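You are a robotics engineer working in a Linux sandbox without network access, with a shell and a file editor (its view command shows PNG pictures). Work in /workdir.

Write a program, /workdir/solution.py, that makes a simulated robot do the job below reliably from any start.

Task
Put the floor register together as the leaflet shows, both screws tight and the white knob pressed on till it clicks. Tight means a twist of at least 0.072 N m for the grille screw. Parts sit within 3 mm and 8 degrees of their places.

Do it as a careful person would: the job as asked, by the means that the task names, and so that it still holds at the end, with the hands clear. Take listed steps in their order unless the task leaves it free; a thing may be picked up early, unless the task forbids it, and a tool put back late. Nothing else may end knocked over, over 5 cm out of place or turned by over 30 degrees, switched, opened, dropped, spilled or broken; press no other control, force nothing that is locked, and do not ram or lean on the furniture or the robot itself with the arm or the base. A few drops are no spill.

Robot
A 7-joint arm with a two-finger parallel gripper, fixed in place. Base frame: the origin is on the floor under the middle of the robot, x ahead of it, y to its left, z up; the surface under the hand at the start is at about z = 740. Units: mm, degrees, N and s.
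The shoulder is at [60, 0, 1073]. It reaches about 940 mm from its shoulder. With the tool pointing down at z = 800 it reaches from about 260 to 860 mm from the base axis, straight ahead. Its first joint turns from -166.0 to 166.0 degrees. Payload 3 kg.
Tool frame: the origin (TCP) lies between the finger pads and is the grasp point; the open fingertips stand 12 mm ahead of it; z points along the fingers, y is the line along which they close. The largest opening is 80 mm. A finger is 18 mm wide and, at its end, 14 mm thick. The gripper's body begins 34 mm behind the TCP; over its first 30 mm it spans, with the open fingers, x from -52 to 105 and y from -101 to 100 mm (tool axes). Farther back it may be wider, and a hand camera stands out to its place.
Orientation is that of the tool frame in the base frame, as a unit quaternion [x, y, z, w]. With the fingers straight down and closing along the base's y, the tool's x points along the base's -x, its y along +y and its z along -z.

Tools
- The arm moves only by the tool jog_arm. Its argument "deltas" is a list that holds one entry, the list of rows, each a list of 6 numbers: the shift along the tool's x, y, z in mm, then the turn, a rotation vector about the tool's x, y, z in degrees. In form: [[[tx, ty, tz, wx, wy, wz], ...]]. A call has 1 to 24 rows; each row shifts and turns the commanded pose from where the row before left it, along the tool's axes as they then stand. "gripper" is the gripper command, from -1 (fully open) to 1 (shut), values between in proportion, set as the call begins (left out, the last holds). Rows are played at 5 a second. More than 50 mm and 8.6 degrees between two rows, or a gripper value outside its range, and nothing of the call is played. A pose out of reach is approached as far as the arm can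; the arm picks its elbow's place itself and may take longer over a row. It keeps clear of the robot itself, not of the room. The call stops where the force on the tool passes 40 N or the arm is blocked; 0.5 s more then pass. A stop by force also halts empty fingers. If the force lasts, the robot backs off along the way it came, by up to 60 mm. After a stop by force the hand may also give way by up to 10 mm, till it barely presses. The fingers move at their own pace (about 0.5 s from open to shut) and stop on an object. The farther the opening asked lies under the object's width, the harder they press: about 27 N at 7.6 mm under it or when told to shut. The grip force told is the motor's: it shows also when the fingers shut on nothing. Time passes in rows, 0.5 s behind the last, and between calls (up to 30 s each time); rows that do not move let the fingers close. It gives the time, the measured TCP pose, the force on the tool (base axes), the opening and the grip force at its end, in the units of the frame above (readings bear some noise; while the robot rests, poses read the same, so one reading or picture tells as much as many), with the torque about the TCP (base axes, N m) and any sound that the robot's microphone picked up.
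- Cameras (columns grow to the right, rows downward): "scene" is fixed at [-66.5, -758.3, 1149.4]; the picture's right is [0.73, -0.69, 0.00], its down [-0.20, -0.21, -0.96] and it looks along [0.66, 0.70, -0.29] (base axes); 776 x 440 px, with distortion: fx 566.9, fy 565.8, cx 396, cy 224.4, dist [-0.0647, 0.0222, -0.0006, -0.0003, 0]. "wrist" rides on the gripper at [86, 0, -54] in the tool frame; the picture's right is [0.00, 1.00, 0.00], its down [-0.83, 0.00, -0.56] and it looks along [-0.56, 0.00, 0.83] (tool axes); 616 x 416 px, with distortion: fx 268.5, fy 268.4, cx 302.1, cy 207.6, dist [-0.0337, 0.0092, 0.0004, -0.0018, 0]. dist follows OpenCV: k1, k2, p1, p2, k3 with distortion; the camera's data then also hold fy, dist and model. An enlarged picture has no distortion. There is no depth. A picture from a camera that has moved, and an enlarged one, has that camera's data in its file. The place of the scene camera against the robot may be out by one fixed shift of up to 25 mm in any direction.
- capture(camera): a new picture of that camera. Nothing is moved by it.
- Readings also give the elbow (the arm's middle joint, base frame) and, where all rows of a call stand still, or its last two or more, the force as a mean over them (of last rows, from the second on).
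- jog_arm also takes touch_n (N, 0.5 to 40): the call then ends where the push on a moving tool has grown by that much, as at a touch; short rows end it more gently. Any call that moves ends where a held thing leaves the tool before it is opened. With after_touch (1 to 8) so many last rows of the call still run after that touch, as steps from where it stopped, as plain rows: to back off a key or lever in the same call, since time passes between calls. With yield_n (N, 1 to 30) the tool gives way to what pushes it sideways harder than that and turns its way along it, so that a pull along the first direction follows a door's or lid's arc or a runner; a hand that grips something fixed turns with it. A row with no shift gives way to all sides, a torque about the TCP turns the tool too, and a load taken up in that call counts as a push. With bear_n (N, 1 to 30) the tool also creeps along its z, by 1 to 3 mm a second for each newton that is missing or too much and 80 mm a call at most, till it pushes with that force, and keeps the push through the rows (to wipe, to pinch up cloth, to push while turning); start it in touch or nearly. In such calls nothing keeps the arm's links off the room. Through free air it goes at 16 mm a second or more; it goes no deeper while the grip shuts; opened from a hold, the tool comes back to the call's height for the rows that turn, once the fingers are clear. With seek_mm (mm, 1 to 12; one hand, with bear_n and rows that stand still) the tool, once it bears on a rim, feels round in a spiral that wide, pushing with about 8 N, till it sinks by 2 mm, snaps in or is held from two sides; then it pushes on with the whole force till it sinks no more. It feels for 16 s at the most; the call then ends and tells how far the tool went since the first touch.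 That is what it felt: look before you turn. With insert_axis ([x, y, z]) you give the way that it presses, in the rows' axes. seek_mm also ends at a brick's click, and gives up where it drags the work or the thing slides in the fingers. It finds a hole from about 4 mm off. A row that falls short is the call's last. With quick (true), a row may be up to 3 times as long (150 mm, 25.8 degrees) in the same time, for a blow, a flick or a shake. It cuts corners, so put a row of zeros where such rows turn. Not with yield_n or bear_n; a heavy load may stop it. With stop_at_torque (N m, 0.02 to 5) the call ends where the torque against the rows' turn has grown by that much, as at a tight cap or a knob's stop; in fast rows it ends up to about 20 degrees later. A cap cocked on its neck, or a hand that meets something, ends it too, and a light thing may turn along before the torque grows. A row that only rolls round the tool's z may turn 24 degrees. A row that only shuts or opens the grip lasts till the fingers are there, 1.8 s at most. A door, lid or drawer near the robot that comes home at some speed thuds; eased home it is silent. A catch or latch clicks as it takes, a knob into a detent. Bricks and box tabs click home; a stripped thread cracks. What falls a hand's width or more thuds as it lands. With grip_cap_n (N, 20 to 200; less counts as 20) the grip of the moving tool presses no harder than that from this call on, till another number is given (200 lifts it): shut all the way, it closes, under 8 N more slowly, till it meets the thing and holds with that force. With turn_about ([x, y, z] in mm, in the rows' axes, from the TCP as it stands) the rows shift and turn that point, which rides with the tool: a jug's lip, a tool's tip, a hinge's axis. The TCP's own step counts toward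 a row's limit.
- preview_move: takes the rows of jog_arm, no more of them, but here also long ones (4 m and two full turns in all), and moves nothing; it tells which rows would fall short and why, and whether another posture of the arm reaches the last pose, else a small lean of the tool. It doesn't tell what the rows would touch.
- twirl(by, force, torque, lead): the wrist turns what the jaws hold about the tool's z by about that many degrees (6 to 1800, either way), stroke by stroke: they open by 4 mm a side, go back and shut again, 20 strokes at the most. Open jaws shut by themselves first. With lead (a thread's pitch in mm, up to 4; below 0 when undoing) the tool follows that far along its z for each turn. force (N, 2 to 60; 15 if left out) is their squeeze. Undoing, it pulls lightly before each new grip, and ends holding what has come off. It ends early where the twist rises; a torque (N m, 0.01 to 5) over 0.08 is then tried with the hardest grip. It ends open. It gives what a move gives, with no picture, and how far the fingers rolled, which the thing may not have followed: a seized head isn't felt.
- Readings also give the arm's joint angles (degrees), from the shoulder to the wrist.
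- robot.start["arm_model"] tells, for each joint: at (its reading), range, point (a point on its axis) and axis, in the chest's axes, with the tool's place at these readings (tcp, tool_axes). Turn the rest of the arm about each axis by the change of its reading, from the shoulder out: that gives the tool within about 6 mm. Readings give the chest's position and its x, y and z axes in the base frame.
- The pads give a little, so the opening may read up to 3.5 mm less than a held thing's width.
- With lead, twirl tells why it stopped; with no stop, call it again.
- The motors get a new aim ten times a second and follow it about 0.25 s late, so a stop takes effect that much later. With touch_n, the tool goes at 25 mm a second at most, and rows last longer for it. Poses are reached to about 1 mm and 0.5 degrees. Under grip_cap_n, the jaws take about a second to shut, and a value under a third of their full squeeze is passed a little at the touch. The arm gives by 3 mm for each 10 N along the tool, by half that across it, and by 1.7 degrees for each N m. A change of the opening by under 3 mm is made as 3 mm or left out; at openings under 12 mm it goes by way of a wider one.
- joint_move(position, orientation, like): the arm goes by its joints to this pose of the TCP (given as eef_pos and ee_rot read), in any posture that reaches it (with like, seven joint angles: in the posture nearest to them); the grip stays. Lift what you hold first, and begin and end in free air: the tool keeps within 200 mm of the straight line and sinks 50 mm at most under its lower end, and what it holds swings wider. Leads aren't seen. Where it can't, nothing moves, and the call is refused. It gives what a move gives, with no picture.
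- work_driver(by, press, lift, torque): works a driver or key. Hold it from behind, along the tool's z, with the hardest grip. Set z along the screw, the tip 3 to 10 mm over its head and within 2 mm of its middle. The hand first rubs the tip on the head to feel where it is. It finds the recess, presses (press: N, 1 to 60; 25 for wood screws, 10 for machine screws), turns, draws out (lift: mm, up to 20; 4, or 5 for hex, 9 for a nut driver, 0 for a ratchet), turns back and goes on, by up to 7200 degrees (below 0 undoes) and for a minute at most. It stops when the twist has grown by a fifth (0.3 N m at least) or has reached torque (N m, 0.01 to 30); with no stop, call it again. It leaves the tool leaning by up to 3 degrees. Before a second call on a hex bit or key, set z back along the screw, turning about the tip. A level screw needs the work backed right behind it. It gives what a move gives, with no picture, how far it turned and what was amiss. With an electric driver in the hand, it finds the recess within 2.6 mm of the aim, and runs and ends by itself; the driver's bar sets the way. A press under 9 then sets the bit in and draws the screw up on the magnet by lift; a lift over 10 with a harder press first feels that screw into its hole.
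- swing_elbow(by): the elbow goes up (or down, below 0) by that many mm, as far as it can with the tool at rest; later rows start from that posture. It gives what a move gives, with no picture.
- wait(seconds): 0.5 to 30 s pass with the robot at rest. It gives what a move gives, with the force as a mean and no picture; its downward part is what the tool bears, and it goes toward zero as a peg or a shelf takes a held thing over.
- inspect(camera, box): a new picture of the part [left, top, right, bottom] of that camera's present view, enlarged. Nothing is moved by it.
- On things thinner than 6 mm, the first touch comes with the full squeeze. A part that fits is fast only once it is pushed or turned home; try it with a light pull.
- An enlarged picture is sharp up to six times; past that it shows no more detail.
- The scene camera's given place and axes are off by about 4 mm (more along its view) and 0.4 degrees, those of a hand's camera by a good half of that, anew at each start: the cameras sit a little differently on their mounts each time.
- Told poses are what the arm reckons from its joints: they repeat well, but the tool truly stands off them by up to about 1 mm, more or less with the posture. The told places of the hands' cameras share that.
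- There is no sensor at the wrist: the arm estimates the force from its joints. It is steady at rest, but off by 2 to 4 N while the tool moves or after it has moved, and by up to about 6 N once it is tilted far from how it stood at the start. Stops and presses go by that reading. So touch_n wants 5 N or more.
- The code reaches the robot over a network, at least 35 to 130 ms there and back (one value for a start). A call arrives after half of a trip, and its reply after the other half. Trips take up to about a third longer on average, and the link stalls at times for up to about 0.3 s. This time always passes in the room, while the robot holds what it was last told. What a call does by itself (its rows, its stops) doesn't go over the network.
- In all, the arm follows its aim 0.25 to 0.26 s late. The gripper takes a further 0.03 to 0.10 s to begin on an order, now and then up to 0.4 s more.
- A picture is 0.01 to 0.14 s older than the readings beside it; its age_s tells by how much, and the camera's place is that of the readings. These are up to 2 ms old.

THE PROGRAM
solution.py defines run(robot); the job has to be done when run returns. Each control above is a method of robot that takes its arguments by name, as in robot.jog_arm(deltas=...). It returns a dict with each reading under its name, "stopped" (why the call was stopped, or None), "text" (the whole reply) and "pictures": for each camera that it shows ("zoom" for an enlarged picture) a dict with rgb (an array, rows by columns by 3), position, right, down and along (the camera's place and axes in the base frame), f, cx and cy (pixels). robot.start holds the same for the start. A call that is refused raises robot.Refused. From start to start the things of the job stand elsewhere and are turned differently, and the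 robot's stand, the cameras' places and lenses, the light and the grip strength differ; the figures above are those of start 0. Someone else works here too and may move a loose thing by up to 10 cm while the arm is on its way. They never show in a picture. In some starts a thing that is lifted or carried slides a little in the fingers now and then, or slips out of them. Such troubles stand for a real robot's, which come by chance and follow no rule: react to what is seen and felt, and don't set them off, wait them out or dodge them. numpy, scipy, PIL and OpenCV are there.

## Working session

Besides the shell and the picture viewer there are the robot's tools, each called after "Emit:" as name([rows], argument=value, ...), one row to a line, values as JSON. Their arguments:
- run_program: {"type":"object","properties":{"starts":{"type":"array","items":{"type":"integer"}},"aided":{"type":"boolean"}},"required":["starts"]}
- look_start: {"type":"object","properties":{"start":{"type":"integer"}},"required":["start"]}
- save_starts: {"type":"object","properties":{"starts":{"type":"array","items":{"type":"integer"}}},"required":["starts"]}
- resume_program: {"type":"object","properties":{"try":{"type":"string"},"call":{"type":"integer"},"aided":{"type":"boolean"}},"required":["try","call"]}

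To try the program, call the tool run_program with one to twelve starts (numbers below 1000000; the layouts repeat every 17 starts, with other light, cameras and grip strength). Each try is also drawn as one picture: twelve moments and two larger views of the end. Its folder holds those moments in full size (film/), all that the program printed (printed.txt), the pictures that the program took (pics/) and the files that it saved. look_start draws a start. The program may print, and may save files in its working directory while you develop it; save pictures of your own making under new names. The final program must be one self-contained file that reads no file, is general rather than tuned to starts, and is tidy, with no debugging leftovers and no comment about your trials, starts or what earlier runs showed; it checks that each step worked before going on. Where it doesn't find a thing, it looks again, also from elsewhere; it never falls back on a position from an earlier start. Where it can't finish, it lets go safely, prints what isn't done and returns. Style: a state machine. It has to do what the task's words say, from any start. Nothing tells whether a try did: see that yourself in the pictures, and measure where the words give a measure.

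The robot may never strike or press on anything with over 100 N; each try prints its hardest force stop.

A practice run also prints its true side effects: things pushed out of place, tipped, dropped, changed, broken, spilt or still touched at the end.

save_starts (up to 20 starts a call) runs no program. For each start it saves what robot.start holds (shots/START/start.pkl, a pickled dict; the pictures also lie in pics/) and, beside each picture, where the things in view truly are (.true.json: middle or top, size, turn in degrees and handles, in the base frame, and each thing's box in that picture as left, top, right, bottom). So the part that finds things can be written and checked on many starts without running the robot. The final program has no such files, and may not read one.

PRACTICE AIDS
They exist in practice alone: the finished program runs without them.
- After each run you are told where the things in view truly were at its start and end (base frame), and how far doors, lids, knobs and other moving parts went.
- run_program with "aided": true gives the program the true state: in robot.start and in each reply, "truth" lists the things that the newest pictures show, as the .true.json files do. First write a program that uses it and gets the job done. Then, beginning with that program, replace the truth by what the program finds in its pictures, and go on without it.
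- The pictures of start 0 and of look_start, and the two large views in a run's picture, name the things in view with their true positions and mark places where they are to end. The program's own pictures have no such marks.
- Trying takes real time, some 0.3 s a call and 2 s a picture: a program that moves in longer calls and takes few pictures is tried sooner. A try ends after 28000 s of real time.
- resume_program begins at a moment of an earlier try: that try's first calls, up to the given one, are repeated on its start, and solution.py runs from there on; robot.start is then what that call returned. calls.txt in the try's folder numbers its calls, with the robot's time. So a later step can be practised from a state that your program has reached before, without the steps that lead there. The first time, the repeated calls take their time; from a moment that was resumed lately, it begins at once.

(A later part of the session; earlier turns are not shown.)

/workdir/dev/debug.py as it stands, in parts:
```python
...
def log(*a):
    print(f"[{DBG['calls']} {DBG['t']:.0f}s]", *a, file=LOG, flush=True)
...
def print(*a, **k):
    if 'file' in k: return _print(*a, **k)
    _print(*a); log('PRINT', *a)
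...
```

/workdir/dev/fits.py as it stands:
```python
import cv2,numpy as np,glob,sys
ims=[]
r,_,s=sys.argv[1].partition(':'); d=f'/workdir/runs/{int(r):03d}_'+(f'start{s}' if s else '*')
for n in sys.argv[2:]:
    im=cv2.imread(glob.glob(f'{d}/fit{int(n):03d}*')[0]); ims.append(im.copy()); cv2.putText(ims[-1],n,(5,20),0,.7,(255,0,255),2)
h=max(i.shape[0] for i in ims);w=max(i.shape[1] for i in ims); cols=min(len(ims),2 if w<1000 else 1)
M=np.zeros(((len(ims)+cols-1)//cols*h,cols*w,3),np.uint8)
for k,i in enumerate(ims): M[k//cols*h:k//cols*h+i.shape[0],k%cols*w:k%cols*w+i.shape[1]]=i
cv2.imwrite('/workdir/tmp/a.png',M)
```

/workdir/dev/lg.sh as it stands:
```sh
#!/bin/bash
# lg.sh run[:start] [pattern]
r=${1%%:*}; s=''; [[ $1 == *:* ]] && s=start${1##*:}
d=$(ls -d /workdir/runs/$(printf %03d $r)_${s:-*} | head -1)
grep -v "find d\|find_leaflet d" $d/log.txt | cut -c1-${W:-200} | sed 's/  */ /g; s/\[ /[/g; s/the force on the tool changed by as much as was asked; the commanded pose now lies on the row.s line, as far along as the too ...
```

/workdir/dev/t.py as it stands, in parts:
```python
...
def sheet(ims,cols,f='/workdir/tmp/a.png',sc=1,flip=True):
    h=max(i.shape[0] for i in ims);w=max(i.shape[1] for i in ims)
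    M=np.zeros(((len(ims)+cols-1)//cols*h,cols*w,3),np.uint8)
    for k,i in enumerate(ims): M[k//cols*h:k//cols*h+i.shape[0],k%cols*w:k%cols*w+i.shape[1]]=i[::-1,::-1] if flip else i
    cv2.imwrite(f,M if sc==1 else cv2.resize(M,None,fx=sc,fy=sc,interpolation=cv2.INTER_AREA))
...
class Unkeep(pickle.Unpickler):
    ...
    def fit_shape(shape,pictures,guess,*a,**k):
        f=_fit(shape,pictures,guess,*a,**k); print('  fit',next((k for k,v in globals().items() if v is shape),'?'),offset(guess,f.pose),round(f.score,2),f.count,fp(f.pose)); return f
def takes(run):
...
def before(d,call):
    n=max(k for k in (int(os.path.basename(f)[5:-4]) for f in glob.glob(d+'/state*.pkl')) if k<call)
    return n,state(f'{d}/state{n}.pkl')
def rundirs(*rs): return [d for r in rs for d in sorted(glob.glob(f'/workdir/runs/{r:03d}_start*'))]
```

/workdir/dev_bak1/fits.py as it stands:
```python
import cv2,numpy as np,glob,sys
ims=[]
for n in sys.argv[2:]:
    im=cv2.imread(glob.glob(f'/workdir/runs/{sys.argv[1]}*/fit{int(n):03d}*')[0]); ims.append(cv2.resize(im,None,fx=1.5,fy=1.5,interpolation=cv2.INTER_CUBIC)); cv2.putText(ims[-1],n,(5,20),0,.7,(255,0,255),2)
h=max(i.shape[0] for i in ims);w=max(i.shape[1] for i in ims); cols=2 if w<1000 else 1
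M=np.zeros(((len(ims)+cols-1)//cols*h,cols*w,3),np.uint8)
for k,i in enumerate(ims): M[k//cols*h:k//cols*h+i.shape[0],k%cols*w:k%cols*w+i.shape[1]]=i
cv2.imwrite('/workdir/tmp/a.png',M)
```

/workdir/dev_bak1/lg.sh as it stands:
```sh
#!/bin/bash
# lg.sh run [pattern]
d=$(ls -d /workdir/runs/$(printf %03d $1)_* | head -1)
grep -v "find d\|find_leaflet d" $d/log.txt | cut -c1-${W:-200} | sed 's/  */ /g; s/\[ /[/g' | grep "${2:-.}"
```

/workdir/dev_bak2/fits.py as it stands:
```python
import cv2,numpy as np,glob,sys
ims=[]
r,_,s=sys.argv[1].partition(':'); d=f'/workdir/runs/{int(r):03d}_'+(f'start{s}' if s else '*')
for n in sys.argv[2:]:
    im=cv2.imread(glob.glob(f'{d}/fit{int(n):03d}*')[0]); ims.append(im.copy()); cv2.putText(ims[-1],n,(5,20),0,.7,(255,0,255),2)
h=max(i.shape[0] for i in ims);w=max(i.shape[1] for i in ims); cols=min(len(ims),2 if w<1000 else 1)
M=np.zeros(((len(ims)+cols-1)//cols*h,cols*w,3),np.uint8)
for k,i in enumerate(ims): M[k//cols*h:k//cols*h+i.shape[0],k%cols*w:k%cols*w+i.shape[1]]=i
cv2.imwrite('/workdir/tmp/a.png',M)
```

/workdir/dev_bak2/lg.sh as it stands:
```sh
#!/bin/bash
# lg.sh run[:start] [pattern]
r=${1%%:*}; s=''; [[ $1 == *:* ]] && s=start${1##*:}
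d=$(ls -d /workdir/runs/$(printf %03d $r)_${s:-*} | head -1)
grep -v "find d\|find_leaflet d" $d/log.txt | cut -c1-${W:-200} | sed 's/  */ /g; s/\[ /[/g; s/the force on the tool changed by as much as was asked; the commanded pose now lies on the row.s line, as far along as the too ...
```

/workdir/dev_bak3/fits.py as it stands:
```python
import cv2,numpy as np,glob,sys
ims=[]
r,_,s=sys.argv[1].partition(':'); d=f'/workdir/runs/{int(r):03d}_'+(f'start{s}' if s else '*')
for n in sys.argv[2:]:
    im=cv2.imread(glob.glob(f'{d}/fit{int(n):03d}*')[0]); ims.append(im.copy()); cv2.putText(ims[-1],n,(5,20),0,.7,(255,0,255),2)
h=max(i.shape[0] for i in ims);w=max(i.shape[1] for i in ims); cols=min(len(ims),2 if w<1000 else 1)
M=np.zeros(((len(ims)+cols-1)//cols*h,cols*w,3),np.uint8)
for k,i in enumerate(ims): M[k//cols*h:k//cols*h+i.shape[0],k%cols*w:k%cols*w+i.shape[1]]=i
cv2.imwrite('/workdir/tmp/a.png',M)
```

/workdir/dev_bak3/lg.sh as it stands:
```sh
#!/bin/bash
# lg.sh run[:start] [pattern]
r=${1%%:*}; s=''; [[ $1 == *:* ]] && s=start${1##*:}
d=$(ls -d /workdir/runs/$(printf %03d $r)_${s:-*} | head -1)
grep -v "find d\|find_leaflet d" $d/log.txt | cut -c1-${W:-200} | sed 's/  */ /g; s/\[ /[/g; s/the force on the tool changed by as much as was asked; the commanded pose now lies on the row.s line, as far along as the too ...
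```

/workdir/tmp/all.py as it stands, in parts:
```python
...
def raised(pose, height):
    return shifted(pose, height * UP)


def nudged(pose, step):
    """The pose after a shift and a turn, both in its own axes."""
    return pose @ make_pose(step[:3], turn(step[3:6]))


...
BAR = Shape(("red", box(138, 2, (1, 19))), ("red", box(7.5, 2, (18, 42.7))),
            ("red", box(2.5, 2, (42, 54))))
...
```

View /workdir/tmp/b.png

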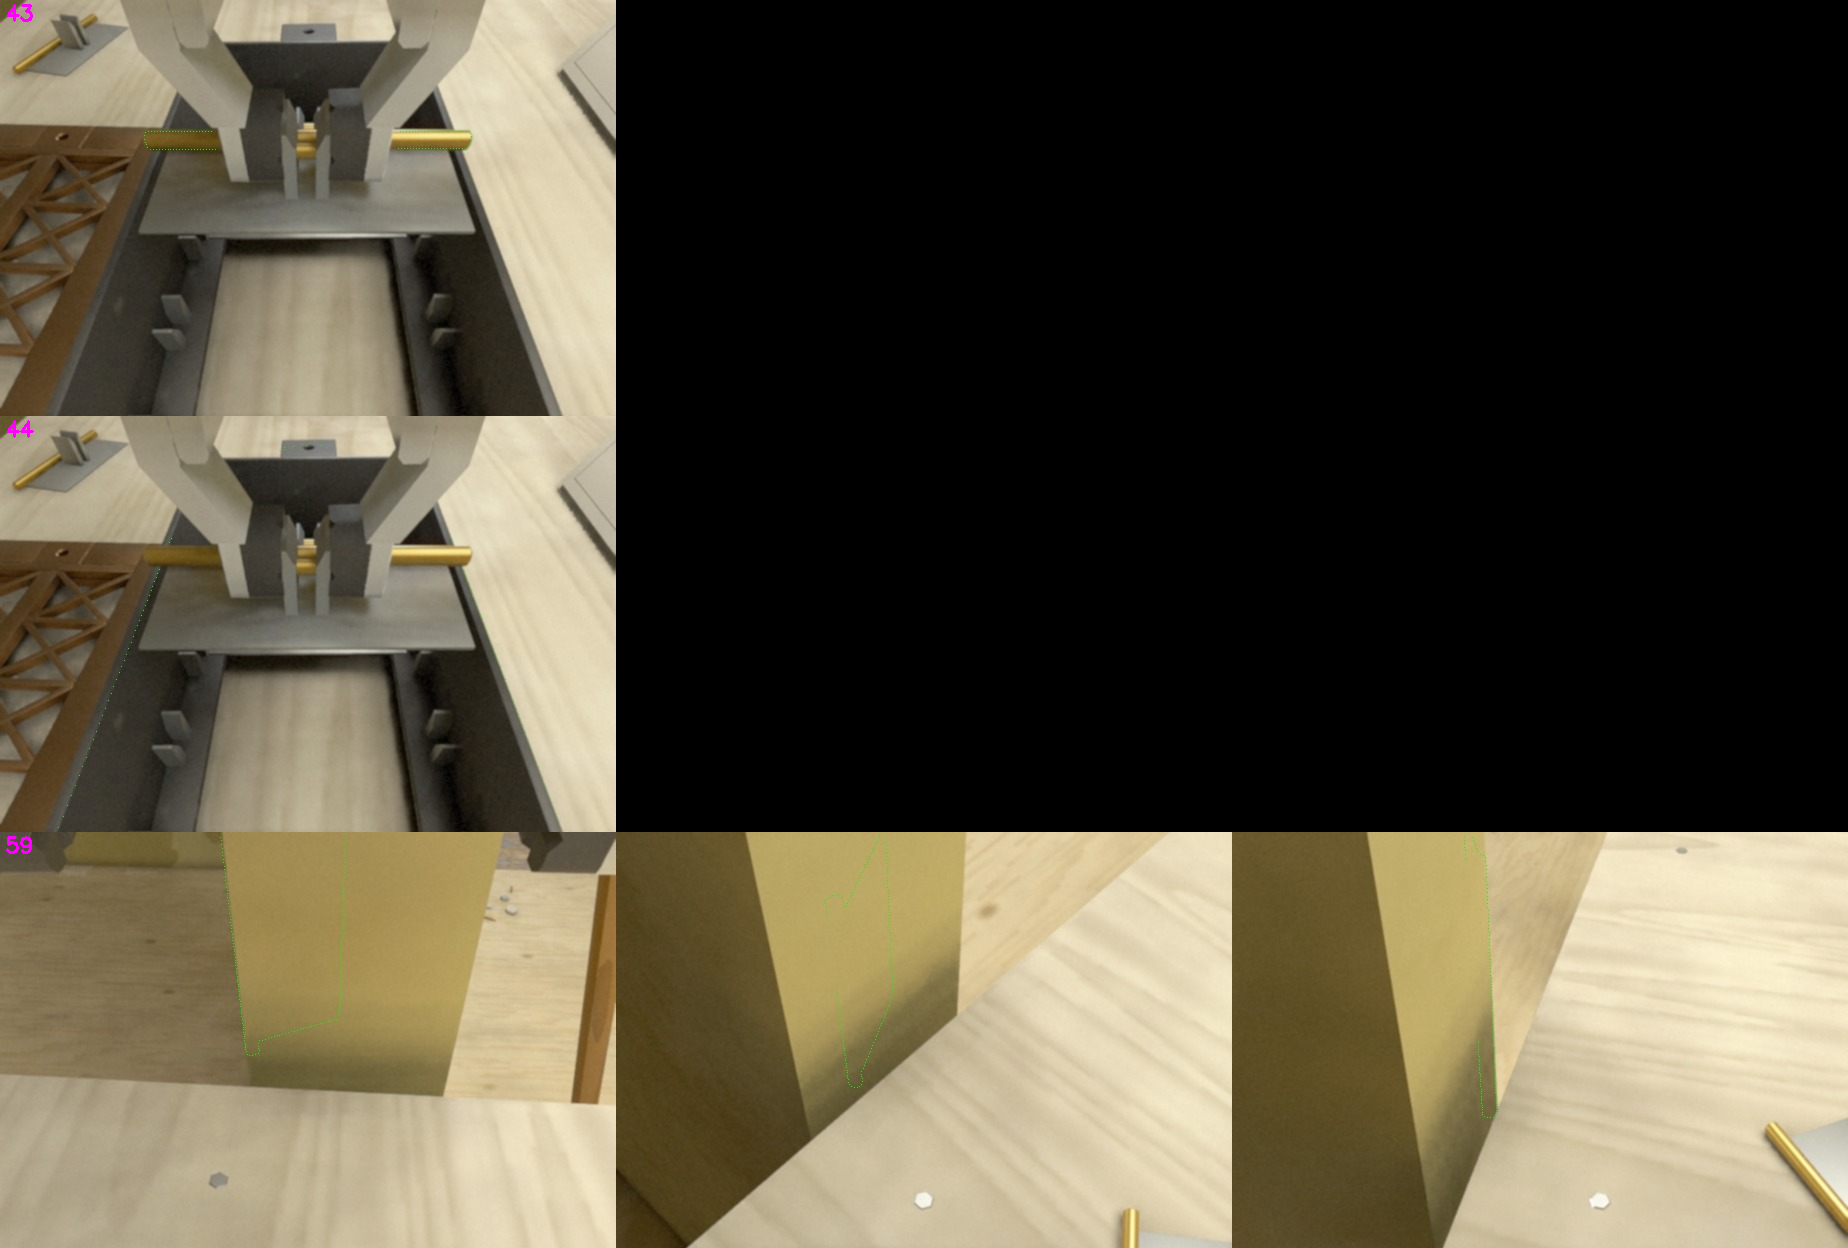

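View /workdir/tmp/a.png

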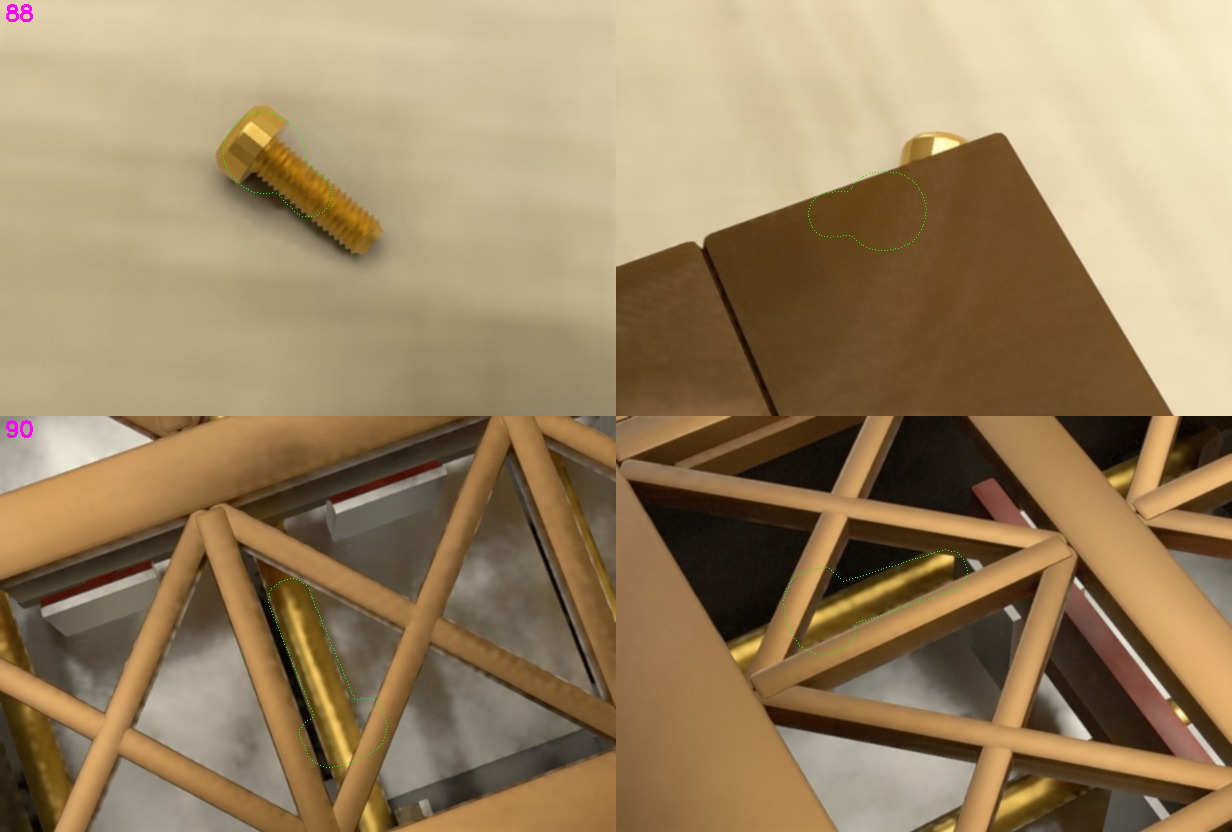

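```bash
cd /workdir; python3 - <<'E'
import re,glob,numpy as np
np.set_printoptions(precision=2,suppress=True,linewidth=200)
for d in sorted(glob.glob('runs/04[46]_start*')):
    t=open(d+'/log.txt').read()
    R=[list(map(float,m[0].split()))+[float(m[1])] for m in re.findall(r'FRAME refit_frame d \[([^\]]*)\] score ([\d.]+)',t)]
    S=[float(x) for x in re.findall(r'SCREW locate_screw\[.*? score ([\d.]+)',t)]
    if R:
        R=np.array(R)[:9]; print(d[5:],'y',R[:,1],'z %.1f %.1f'%(R[:,2].min(),R[:,2].max()),'sc %.2f'%R[:,6].min(),'rim',len(re.findall(r'-41\.\] True',t)),'screw',np.sort(S)[:4])
E
W=230 dev/lg.sh 46:154 | awk '/STEP seat_grille/{p=1} p' | grep -v "settle\|PRINT\|BAR_BACK\|locate \[\|jog_arm {'touch" | head -75 | cut -c1-170
```

```text
044_start136 y [-0.03 -0.74 -0.22 -0.44 -0.54 -0.34 -0.29 -0.44 -0.48] z -0.1 0.2 sc 0.68 rim 28 screw []
044_start137 y [-1.05 -0.61 -0.42 -0.42 -0.68 -1.11 -1.3  -0.91] z -0.7 -0.1 sc 0.98 rim 0 screw [0.94 0.96 0.96 0.98]
044_start138 y [1.17 1.05 1.17 1.08 1.49 1.48 0.93 1.03 0.7 ] z -0.5 0.7 sc 0.67 rim 1 screw [0.95 0.97 0.97 0.97]
044_start139 y [1.81 1.57 1.07 0.36 0.43 0.76 0.76 1.33 1.4 ] z -0.3 0.4 sc 0.88 rim 0 screw [0.71 0.97 0.97 0.97]
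044_start140 y [-0.24 -0.37 -0.23 -0.46 -0.53 -0.45 -0.33 -0.05] z -0.3 0.1 sc 0.89 rim 0 screw [0.96 0.97 0.99 1.  ]
044_start142 y [-0.28 -0.57 -0.24 -0.13 -0.47 -0.13 -0.22 -0.18 -0.27] z -0.4 0.4 sc 0.69 rim 0 screw [0.84 0.86 0.93 0.94]
044_start143 y [0.63 0.64 0.7  0.67 0.46 0.36 0.8  0.66] z -0.2 0.2 sc 0.58 rim 0 screw [0.92 0.93 0.95 0.96]
044_start144 y [0.53 0.29 0.51 0.79 0.8  0.72 0.5  0.49 0.39] z -0.3 0.2 sc 0.99 rim 9 screw []
044_start145 y [1.07 1.06 1.19 1.33 1.06 1.17 0.92 0.98] z 0.2 0.7 sc 0.90 rim 0 screw [0.88 0.91 0.91 0.91]
044_start146 y [0.5  1.75 1.89 2.44 1.16 0.97 2.33 1.03 2.65] z -2.3 0.0 sc 0.63 rim 9 screw []
044_start147 y [0.66 0.28 0.4  0.6  0.54 0.45 0.07 0.59 0.68] z -0.1 0.5 sc 0.56 rim 4 screw [0.65 0.93 0.97 0.97]
044_start158 y [0.82 0.83 0.62 0.64 0.66 0.67] z -0.3 0.2 sc 1.00 rim 0 screw []
046_start148 y [-0.49 -1.05 -1.06  0.54  0.25  0.47  0.42  0.74  0.58] z -2.2 -0.0 sc 0.60 rim 24 screw []
046_start149 y [ 0.55  0.68  0.82  0.43  0.28  0.61 -0.03  0.55] z -0.1 0.3 sc 0.70 rim 0 screw [0.68 0.86 0.9  0.92]
046_start150 y [ 0.03  0.05 -0.44 -0.21 -0.08 -0.22  0.04 -0.19] z -0.4 0.3 sc 0.68 rim 0 screw [0.94 0.95 0.98]
046_start151 y [0.77 0.91 0.   0.15 0.21 0.12 0.37 0.19] z -0.2 0.1 sc 1.00 rim 0 screw [0.98 1.   1.   1.  ]
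046_start152 y [0.96] z 0.2 0.2 sc 1.00 rim 0 screw []
046_start153 y [1.59 1.59 0.81 0.83 1.03 1.03 1.5  1.21] z -0.8 0.2 sc 0.67 rim 0 screw [0.84 0.92 0.93 0.97]
046_start154 y [1.1  0.37 0.43 0.68 0.53 0.77 0.74 0.93] z -0.7 0.4 sc 1.00 rim 0 screw [0.94 0.95 0.95 0.95]
046_start155 y [-0.   -0.06 -0.29  0.11 -0.22 -0.14 -0.1  -0.35] z -0.6 0.1 sc 0.94 rim 0 screw [0.84 0.88 0.94 0.95]
046_start156 y [0.8  0.77 0.83 0.89 0.8  0.91 0.84 0.72] z -0.5 -0.1 sc 0.84 rim 0 screw [0.7  0.86 0.87 0.93]
046_start157 y [0.54 0.8  1.21 0.7  0.87 0.87 0.77 0.95] z 0.0 0.5 sc 0.90 rim 0 screw [0.43 0.43 0.44 0.44]
046_start159 y [1.06 1.09 0.94 0.25 0.32 0.51 0.76 0.21] z -0.4 0.2 sc 0.65 rim 0 screw [0.91 0.93 0.95 0.95]
046_start160 y [0.66 0.63 0.88 0.29 0.43 0.54 0.88 0.66 1.01] z -0.2 0.3 sc 0.54 rim 1 screw [0.95 0.95 0.96 0.97]
[275 492s] STEP seat_grille
[276 496s] jog_arm {} -> stopped in row 13: the held thing left the tool; the commanded pose is now the measured one [433.3 62.2 855.2] F [-1.9 0.8 1.2] w 0.0 
[276 496s] TROUBLE seat_grille the arm stopped: stopped in row 13: the held thing left the tool; the commanded pose is now the measured one
[278 500s] STEP find_stray
[296 531s] fit#76 GRILLE_RIM fit_long[0.58, 0.58, 0.35, 0.35, 0.35] d [13.32 -1.66 2.51 -14.43 10.96 -3.48] score 0.58 n 1028 at [439.85 56.43 779. ] 154.6
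[296 531s] SEARCH grille [-12.43 -111.33 99.88] -> (array([-6.48, -104.25, 39. ]), 'x', array([-0.42, -0.88, -0.22]), 'z', array([-0.02, -0.23, 0.97])) []
[296 531s] STEP take_stray
[299 539s] feel [-0. -0. -36.] True h 69.4 aim [0. 0. 0.] F [-7.3, 0.0, 11.0]
[299 539s] TROUBLE take_stray something is in the way of the grille
[301 543s] STEP find_stray
[319 575s] fit#77 GRILLE_RIM fit_long[0.33, 0.33, 0.33, 0.33, 0.33] d [4.66 -0.49 -3.1 -13.73 2.41 -3.4 ] score 0.33 n 1024 at [451.12 54.2 773.28] 157.3
[328 591s] fit#78 GRILLE_RIM fit_long[0.1, 0.1, 0.09, 0.09, 0.08] d [2.52 0.61 1.87 -4.11 2.53 2.35] score 0.11 n 907 at [564.53 -15.4 791.32] -39.7
[346 627s] fit#79 GRILLE_RIM fit_long[0.34, 0.34, 0.33, 0.33, 0.31] d [7.16 3.17 -3.7 6.37 5.1 -0.38] score 0.34 n 1015 at [447.34 55.58 773.3 ] 156.8
[355 644s] fit#80 GRILLE_RIM fit_long[0.16, 0.16, 0.16, 0.15, 0.15] d [-0.53 -0.16 -2.83 -0.56 -0.29 1.89] score 0.16 n 928 at [473.62 53.23 775.55] 148.9
[373 676s] fit#81 GRILLE_RIM fit_long[0.59, 0.59, 0.59, 0.59, 0.53] d [-7.8 3.82 4.02 15.12 -12.11 -3.17] score 0.59 n 955 at [447.66 53.63 782.02] -25.2
[373 676s] SEARCH grille [-6.48 -104.25 39. ] -> (array([-3.7 , -96.43, 42.02]), 'x', array([0.41, 0.88, 0.23]), 'z', array([-0.01, -0.25, 0.97])) []
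[373 676s] STEP take_stray
[376 685s] feel [-0. -0. -36.] True h 68.9 aim [0. 0. 0.] F [-2.5, 1.1, 0.4]
[376 685s] TROUBLE take_stray something is in the way of the grille
[378 689s] STEP find_stray
[396 721s] fit#82 GRILLE_RIM fit_long[0.35, 0.35, 0.34, 0.34, 0.34] d [8.44 -2.29 -1.14 -12.41 6.82 -2.43] score 0.35 n 1028 at [444.87 55.62 775.9 ] 155.9
[405 739s] fit#83 GRILLE_RIM fit_long[0.15, 0.14, 0.13, 0.12, 0.08] d [3.51 -6.2 5.84 -2.19 8.38 6.22] score 0.16 n 854 at [469.84 54.51 788.14] -37.9
[423 774s] fit#84 GRILLE_RIM fit_long[0.34, 0.34, 0.34, 0.34, 0.34] d [7.5 -3.7 -5.1 -2.11 6.65 -1.8 ] score 0.34 n 1009 at [444.42 56.64 773.08] 156.2
[432 791s] fit#85 GRILLE_RIM fit_long[0.17, 0.17, 0.16, 0.16, 0.16] d [-0.18 -4.62 3.4 -1.43 4.67 1.92] score 0.17 n 853 at [466.92 54.61 785.76] -35.5
[450 824s] fit#86 GRILLE_RIM fit_long[0.51, 0.51, 0.51, 0.51, 0.51] d [-10.07 -1.11 3.65 -4.78 -12.27 1.04] score 0.51 n 956 at [450.88 52.21 783.26] -25.4
[450 824s] SEARCH grille [-3.7 -96.43 42.02] -> (array([-2.29, -93.2 , 43.26]), 'x', array([0.42, 0.88, 0.23]), 'z', array([-0.02, -0.25, 0.97])) []
[450 824s] STEP take_stray
[454 840s] feel [-0. -0. -36.] True h 71.8 aim [0. 0. 0.] F [-0.9, 0.2, 1.2]
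[454 840s] TROUBLE take_stray something is in the way of the grille
[456 844s] STEP find_stray
[474 876s] fit#87 GRILLE_RIM fit_long[0.33, 0.33, 0.32, 0.32, 0.31] d [-2.13 7.25 -5.49 4.04 -3.36 -4.61] score 0.33 n 1030 at [451.6 54.16 772.9 ] -22.7
[483 894s] fit#88 GRILLE_RIM fit_long[0.18, 0.18, 0.14, 0.13, 0.1] d [-0.98 3.36 -2.28 -7.2 -1.05 -2.18] score 0.18 n 1035 at [461. 65.41 774.39] -29.4
[492 910s] fit#89 GRILLE_RIM fit_long[0.09, 0.08, 0.08, 0.08, 0.07] d [-0.41 1.04 -1.76 2.58 1.84 -0.45] score 0.09 n 951 at [509.8 31.49 781.75] 22.2
[510 946s] fit#90 GRILLE_RIM fit_long[0.36, 0.36, 0.35, 0.35, 0.28] d [7.04 2.07 -3.95 -2.14 7.03 -4. ] score 0.36 n 1019 at [443.4 57.02 772.07] 156.1
[519 962s] fit#91 GRILLE_RIM fit_long[0.62, 0.62, 0.62, 0.62, 0.55] d [11.33 5.97 2.82 -6.14 11.02 3.24] score 0.62 n 911 at [437.14 58.57 779.88] 154.7
[519 962s] SEARCH grille [-2.29 -93.2 43.26] -> (array([-8.62, -106.96, 39.88]), 'x', array([-0.41, -0.88, -0.23]), 'z', array([-0.01, -0.25, 0.97])) []
[519 962s] STEP take_stray
[523 978s] feel [-0. -0. -36.] False h 63.6 aim [0.3 -0.41 0.03] F [-2.3, 1.7, -1.3]
[525 981s] feel [-0. -0. -14.] False h 49.2 aim [0.4 0.27 -0.44] F [-1.8, -0.4, -0.5]
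[526 983s] grip 0 -> 22.0 28.1
[527 985s] STEP lay_stray
[529 992s] feel [-0. -0. -17.] False h 21.3 aim [0.43 -0.39 -0.1 ] F [-0.7, 1.5, -5.1]
[530 994s] feel [-0. -0. -16.] True h 14.0 aim [0. 0. 0.] F [-1.8, 2.7, -5.0]
[531 996s] grip 34.0 -> 34.0 0.1
[533 999s] STEP find_stray
[551 1031s] fit#92 GRILLE_RIM fit_long[0.91, 0.91, 0.91, 0.91, 0.9] d [8.26 -10.52 -22.78 -10.35 -1.6 -0.16] score 0.91 n 992 at [372.64 234.1 738.22] 90.2
[551 1031s] SEARCH grille [-164.81 -170.43 4.39] -> (array([-184.03, -171.79, -1.78]), 'x', array([-1. , -0. , -0.01]), 'z', array([-0.01, -0.01, 1. ])) []
[551 1031s] STEP check_bar
[554 1037s] STEP clear_screws
[554 1037s] STEP take_grille
[557 1041s] fit#94 GRILLE_RIM refit d [-0.57 -0.09 -0.53 0. 0. -0.07] score 0.93 n 400 at [372.73 233.53 739.47] 90.1
[560 1048s] fit#95 GRILLE refit d [0.34 -0.29 -1.3 0. 0. 0.02] score 0.72 n 899 at [373.03 233.87 738.17] 90.1
[562 1052s] feel [-0. -0. -58.3] False h 17.3 aim [-0.46 1.18 0.13] F [-1.2, 0.7, -0.7]
[566 1058s] grip 0 -> 22.0 28.0
[567 1061s] STEP seat_grille
[571 1068s] fit#96 ? check_hold[0.43, 0.43, 0.4, 0.34] d [-0.32 -0.25 0.89 0.45 0.44 -0.11] score 0.43 n 598 at [543.64 48.04 818.86] 89.5
[571 1068s] held grille [0.16 -0.25 15.14] x [-57.3 -0.1 0.44] y [-0.11 57.3 -0.45]
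[576 1077s] feel [-0. -0. -14.] True h 64.2 aim [0. 0. 0.] F [-0.6, 1.8, -2.5]
[577 1079s] grip 34 -> 34.0 0.0
[579 1082s] STEP check_grille
[582 1088s] fit#97 GRILLE_RIM check_grille d [0.38 -0.57 -0.86 0. 0. -0.02] score 1.00 n 400 at [543.51 49.37 789.14] -90.1
[582 1088s] STEP take_screw
[588 1099s] fit#98 SCREW locate_screw[1.0, 1.0, 1.0, 0.78] d [-0.1 0.55 -1.31 0. -17.43 -4.29] score 1.00 n 318 at [419.2 -169.45 743.71] -154.3
[591 1105s] feel [-0. -0. -31.] False h 25.9 aim [0.28 -0.37 -0.6 ] F [-0.6, 2.0, -0.1]
[593 1109s] feel [-0. -0. -16.5] True h 12.4 aim [0. 0. 0.] F [-0.8, 1.4, -1.8]
[594 1111s] grip 0 -> 8.0 28.1
[597 1118s] feel [-0. -0. -17.] False h 21.1 aim [0.43 0.18 0.35] F [-1.0, 1.5, 0.2]
[598 1120s] feel [-0. -0. -16.] True h 12.3 aim [0. 0. 0.] F [0.0, 1.0, 0.7]
[599 1121s] grip 20.0 -> 20.0 0.1
[601 1125s] STEP find_stray
[610 1141s] fit#99 SCREW locate_screw[0.95, 0.95, 0.95, 0.95] d [-0.26 1.13 -0.56 0. -15.65 -11.1 ] score 0.95 n 318 at [418.57 -225.26 743.98] -116.2
[610 1141s] SEARCH screw [275.01 -125.56 4.2 ] -> (array([275.24, -125. , 3.98]), 'x', array([0.88, -0.43, -0.19]), 'z', array([0.2 , -0.03, 0.98])) []
[610 1141s] STEP check_grille
[613 1147s] fit#100 GRILLE_RIM check_grille d [0.4 -0.69 -0.83 0. 0. -0.02] score 1.00 n 400 at [543.39 49.35 789.17] -90.1
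[613 1147s] STEP take_screw
```

```bash
cd /workdir; python3 dev/fits.py 46:154 76 77 91
```

```text
(no output)
```

View /workdir/tmp/a.png

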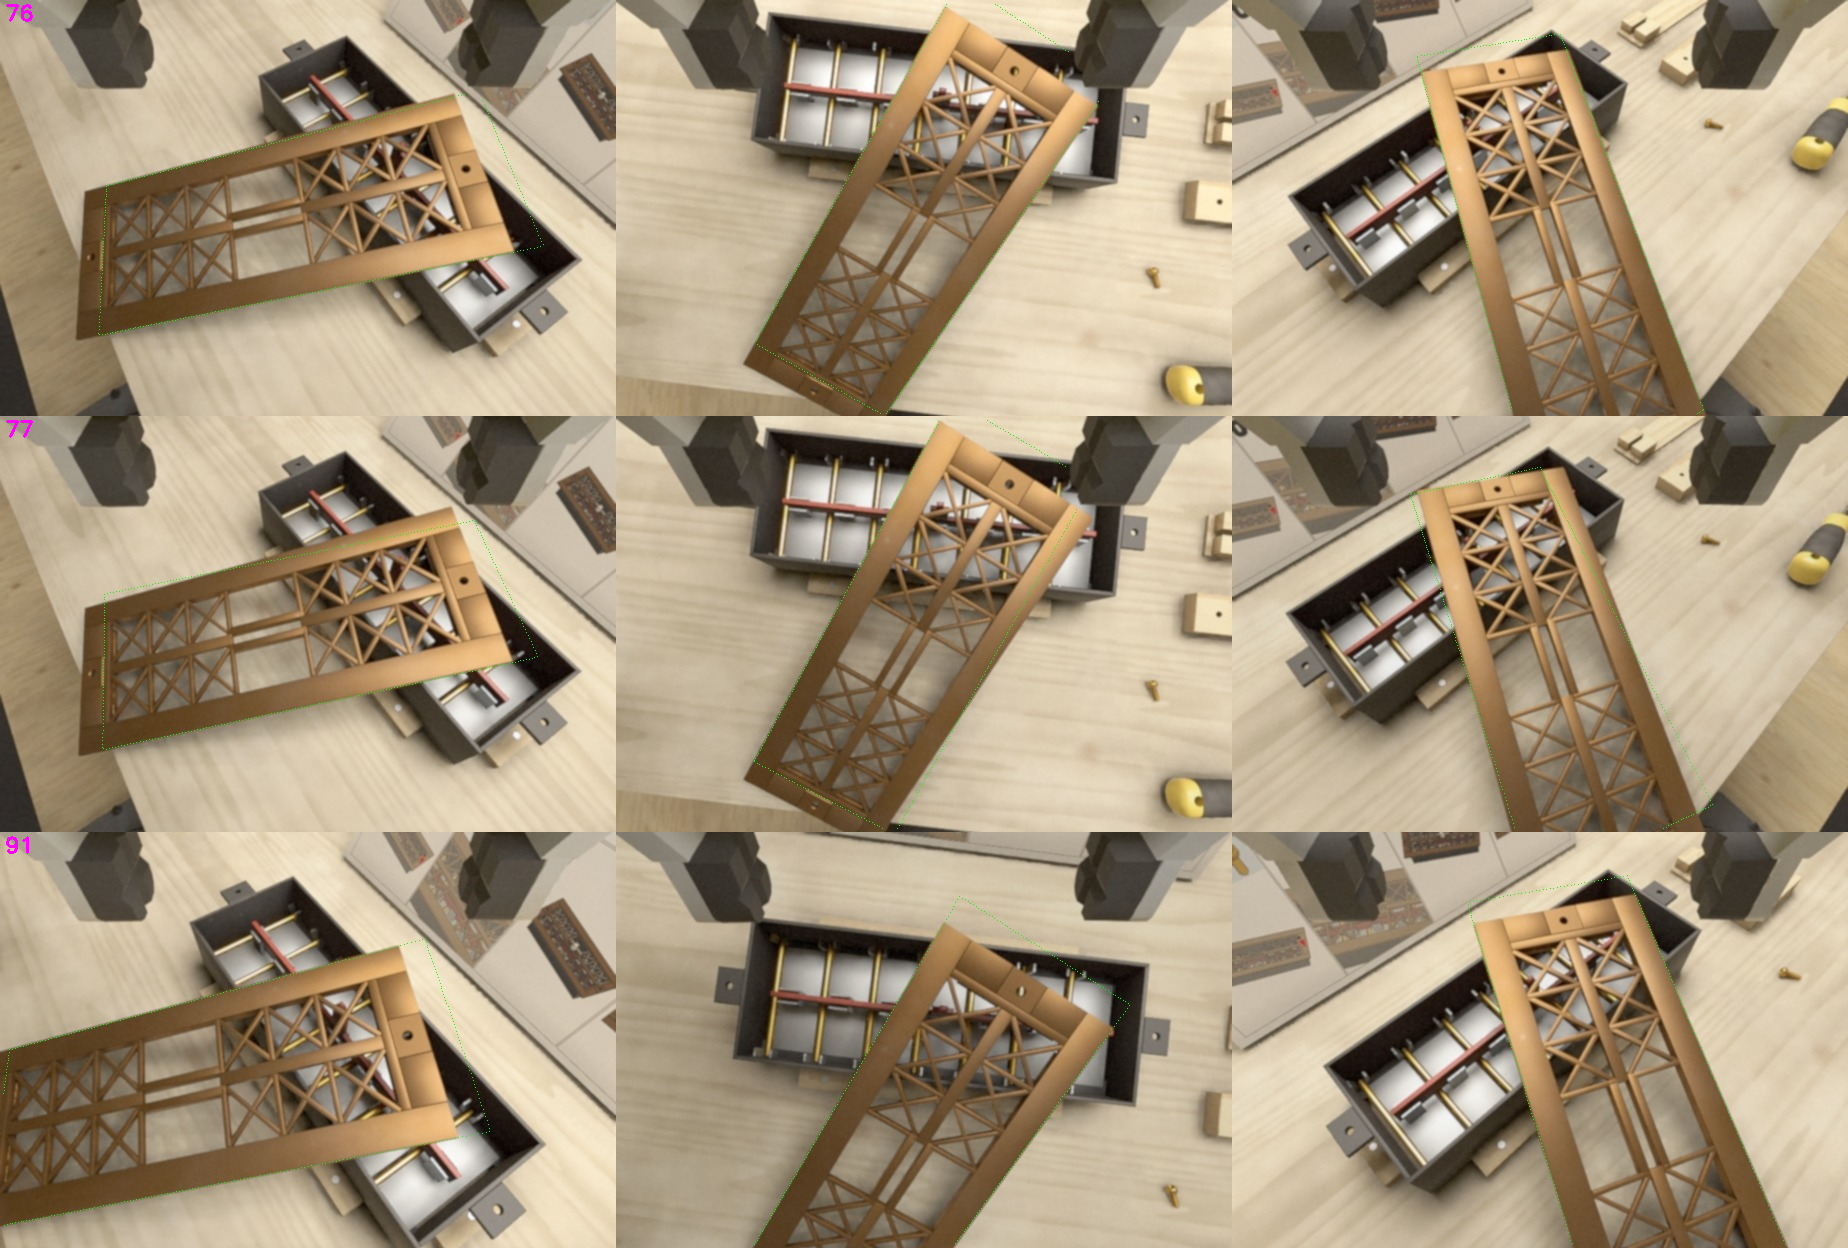

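```bash
cd /workdir; cat > tmp/x.py <<'E'
exec(open('/workdir/dev/t.py').read())
d=rundirs(46)[2]; T=takes(d); p=[q for q in T if q.call==192][0]; n,job=before(d,192); g=p.hand@job.held.pose
print(job.held.pose[:3,3])
for sag in (0,3,6,10,14,18):
    row=[]
    for pitch in (-12,-8,-4,0,4,8,12):
        pose=nudged(nudged(raised(g,-sag),[0,0,37+sag,0,pitch,0]),[0,0,-37-sag,0,0,0])
        f=fit_shape(BAR,[p],pose,(0,.5,0,.3,0,1),1.5); row.append(round(f.score,2))
    print(sag,row)
q=[q for q in T if q.call==242][0]
sheet([cv2.resize(x.rgb[:,200:400,::-1],None,fx=2.5,fy=2.5,interpolation=cv2.INTER_CUBIC) for x in (p,q)],2)
E
python3 tmp/x.py; W=230 dev/lg.sh 46:154 | awk '/STEP insert_screw/{p=1} p' | grep -v "settle\|PRINT\|BAR_BACK\|locate \[\|jog_arm {'touch\|feel" | head -42 | cut -c1-170
```

```text
[ 0.43  0.   36.25]
0 [0.51, 0.46, 0.37, 0.36, 0.36, 0.31, 0.4]
3 [0.48, 0.5, 0.47, 0.42, 0.37, 0.29, 0.31]
6 [0.48, 0.52, 0.5, 0.46, 0.46, 0.42, 0.32]
10 [0.44, 0.48, 0.5, 0.53, 0.46, 0.37, 0.32]
14 [0.39, 0.47, 0.49, 0.57, 0.52, 0.42, 0.47]
18 [0.4, 0.4, 0.46, 0.54, 0.46, 0.56, 0.53]
[630 1178s] STEP insert_screw
[637 1194s] fit#103 HOLE find_hole[0.98, 0.98, 0.98] d [1.17 1.8 0. 0. 0. 0. ] score 0.98 n 85 at [544.2 -111.85 801. ] 0.0
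[641 1200s] fit#104 ? check_hold[1.0, 1.0, 1.0, 0.49] d [-0.48 -0.04 0.12 -0. 2.02 -0.11] score 1.00 n 122 at [543.35 -113.15 810.46] -91.6
[641 1200s] held screw [-3.11 0.01 9.75] x [-2.02 0.11 57.26] y [-0. -57.3 0.11]
[641 1200s] fit#105 HOLE find_hole[0.89, 0.89, 0.89] d [1.08 1.86 0. 0. 0. 0. ] score 0.89 n 61 at [544.11 -111.79 801. ] 0.0
[645 1206s] depth 6.173792237572798 [0.49 0.08 -6.17]
[648 1210s] fit#106 ? check_hold[0.99, 0.99, 0.99, 0.59] d [-0.32 -0.23 0.12 -0. 0.38 -0.09] score 0.99 n 123 at [544.31 -110.77 810.87] -101.7
[648 1210s] held screw [-2.86 0.21 9.45] x [-2.41 0.2 57.25] y [-0.01 -57.3 0.2 ]
[648 1210s] fit#107 HOLE find_hole[0.89, 0.89, 0.89] d [1.23 2.17 0. 0. 0. 0. ] score 0.89 n 61 at [544.25 -111.48 801. ] 0.0
[650 1214s] depth 4.656869063733666 [0.08 0.69 -4.66]
[653 1217s] fit#108 ? check_hold[0.98, 0.98, 0.74, 0.6] d [-0.41 0.28 0.11 0. 0.33 0.1 ] score 0.98 n 120 at [543.75 -111.28 810.06] -88.0
[653 1217s] held screw [-2.63 -0.04 9.04] x [-2.74 0.09 57.23] y [-0. -57.3 0.09]
[653 1217s] fit#109 HOLE find_hole[0.9, 0.9, 0.9] d [1.07 1.82 0. 0. 0. 0. ] score 0.90 n 61 at [544.1 -111.83 801. ] 0.0
[656 1223s] depth 8.761642761929124 [0.49 -1.22 -8.76]
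[659 1226s] fit#110 ? check_hold[1.0, 1.0, 1.0, 0.64] d [1.53 -0.19 0.16 -0. -1.02 -0.17] score 1.00 n 122 at [543.72 -112.47 808.41] 70.1
[659 1226s] held screw [-2.87 0.1 10.57] x [-1.72 0.27 57.27] y [-0.01 -57.3 0.27]
[659 1226s] fit#111 HOLE find_hole[0.89, 0.89, 0.89] d [1.15 1.44 0. 0. 0. 0. ] score 0.89 n 61 at [544.18 -112.2 801. ] 0.0
[662 1232s] depth 5.854082760237361 [0.05 1.08 -5.85]
[665 1234s] fit#112 ? check_hold[1.0, 1.0, 1.0, 0.54] d [-1.13 0.06 0.1 -0. 3.32 0.1 ] score 1.00 n 117 at [543.64 -112.02 811.27] -90.1
[665 1234s] held screw [-1.69 0.07 9.51] x [-5.03 0.17 57.08] y [-0. -57.3 0.17]
[665 1234s] fit#113 HOLE find_hole[0.98, 0.98, 0.98] d [0.81 1.39 0. 0. 0. 0. ] score 0.98 n 61 at [543.83 -112.26 801. ] 0.0
[667 1238s] depth -0.08242100728250534 [0.45 -1.91 0.08]
[670 1240s] fit#114 ? check_hold[1.0, 1.0, 0.78, 0.53] d [-0.12 0.12 -0.33 0. -0.14 0.03] score 1.00 n 116 at [543.41 -112.44 810.01] 72.6
[670 1240s] held screw [-2.07 -0.04 9.44] x [-4.89 0.14 57.09] y [0. -57.3 0.14]
[670 1240s] fit#115 HOLE find_hole[0.89, 0.89, 0.89] d [0.95 1.29 0. 0. 0. 0. ] score 0.89 n 62 at [543.97 -112.36 801. ] 0.0
[676 1250s] depth 4.783335709083076 [-0.28 1.97 -4.78]
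[676 1250s] TROUBLE insert_screw the screw does not go into its hole
[678 1253s] STEP insert_screw
[683 1262s] fit#116 HOLE find_hole[0.99, 0.99, 0.99] d [1.1 1.46 0. 0. 0. 0. ] score 0.99 n 87 at [544.12 -112.19 801. ] 0.0
[687 1267s] fit#117 ? check_hold[1.0, 1.0, 0.72, 0.44] d [-2.61 -0.09 -0.01 0. 8.58 0.52] score 1.00 n 111 at [543.11 -113.1 813.06] -92.5
[687 1267s] held screw [1.28 0.21 7.03] x [-8.55 -0.39 56.66] y [0.05 -57.3 -0.38]
[687 1267s] fit#118 HOLE find_hole[0.9, 0.9, 0.9] d [1.1 1.71 0. 0. 0. 0. ] score 0.90 n 61 at [544.13 -111.94 801. ] 0.0
[690 1273s] depth 7.7592830459890365 [0.07 0.16 -7.76]
[693 1276s] fit#119 ? check_hold[0.83, 0.82, 0.59, 0.57] d [-2.85 0.17 0.02 0. 9.24 0.35] score 0.83 n 124 at [544.53 -111.66 807.59] -91.8
[693 1276s] held screw [3.8 0.13 9.82] x [-17.53 -0.72 54.55] y [0.13 -57.3 -0.72]
[693 1276s] fit#120 HOLE find_hole[0.62, 0.62, 0.6] d [1.9 0.82 0. 0. 0. 0. ] score 0.62 n 63 at [544.92 -112.83 801. ] 0.0
[699 1285s] depth 0.48571240120918446 [0.4 0.85 -0.49]
[702 1287s] fit#121 ? check_hold[0.98, 0.98, 0.75, 0.54] d [0.07 0.03 -1.92 0. 8.01 -0.26] score 0.98 n 108 at [544.7 -115.07 809.54] -90.0
[702 1287s] held screw [4.43 0.01 9.77] x [-24.96 -0.44 51.57] y [0.03 -57.3 -0.48]
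[702 1287s] fit#122 HOLE find_hole[0.56, 0.55, 0.53] d [1.01 2.86 0. 0. 0. 0. ] score 0.56 n 66 at [544.03 -113.29 801. ] 0.0
[702 1287s] TROUBLE insert_screw the screw's hole is not in sight
[709 1308s] grip 20.0 -> 20.0 0.1
```

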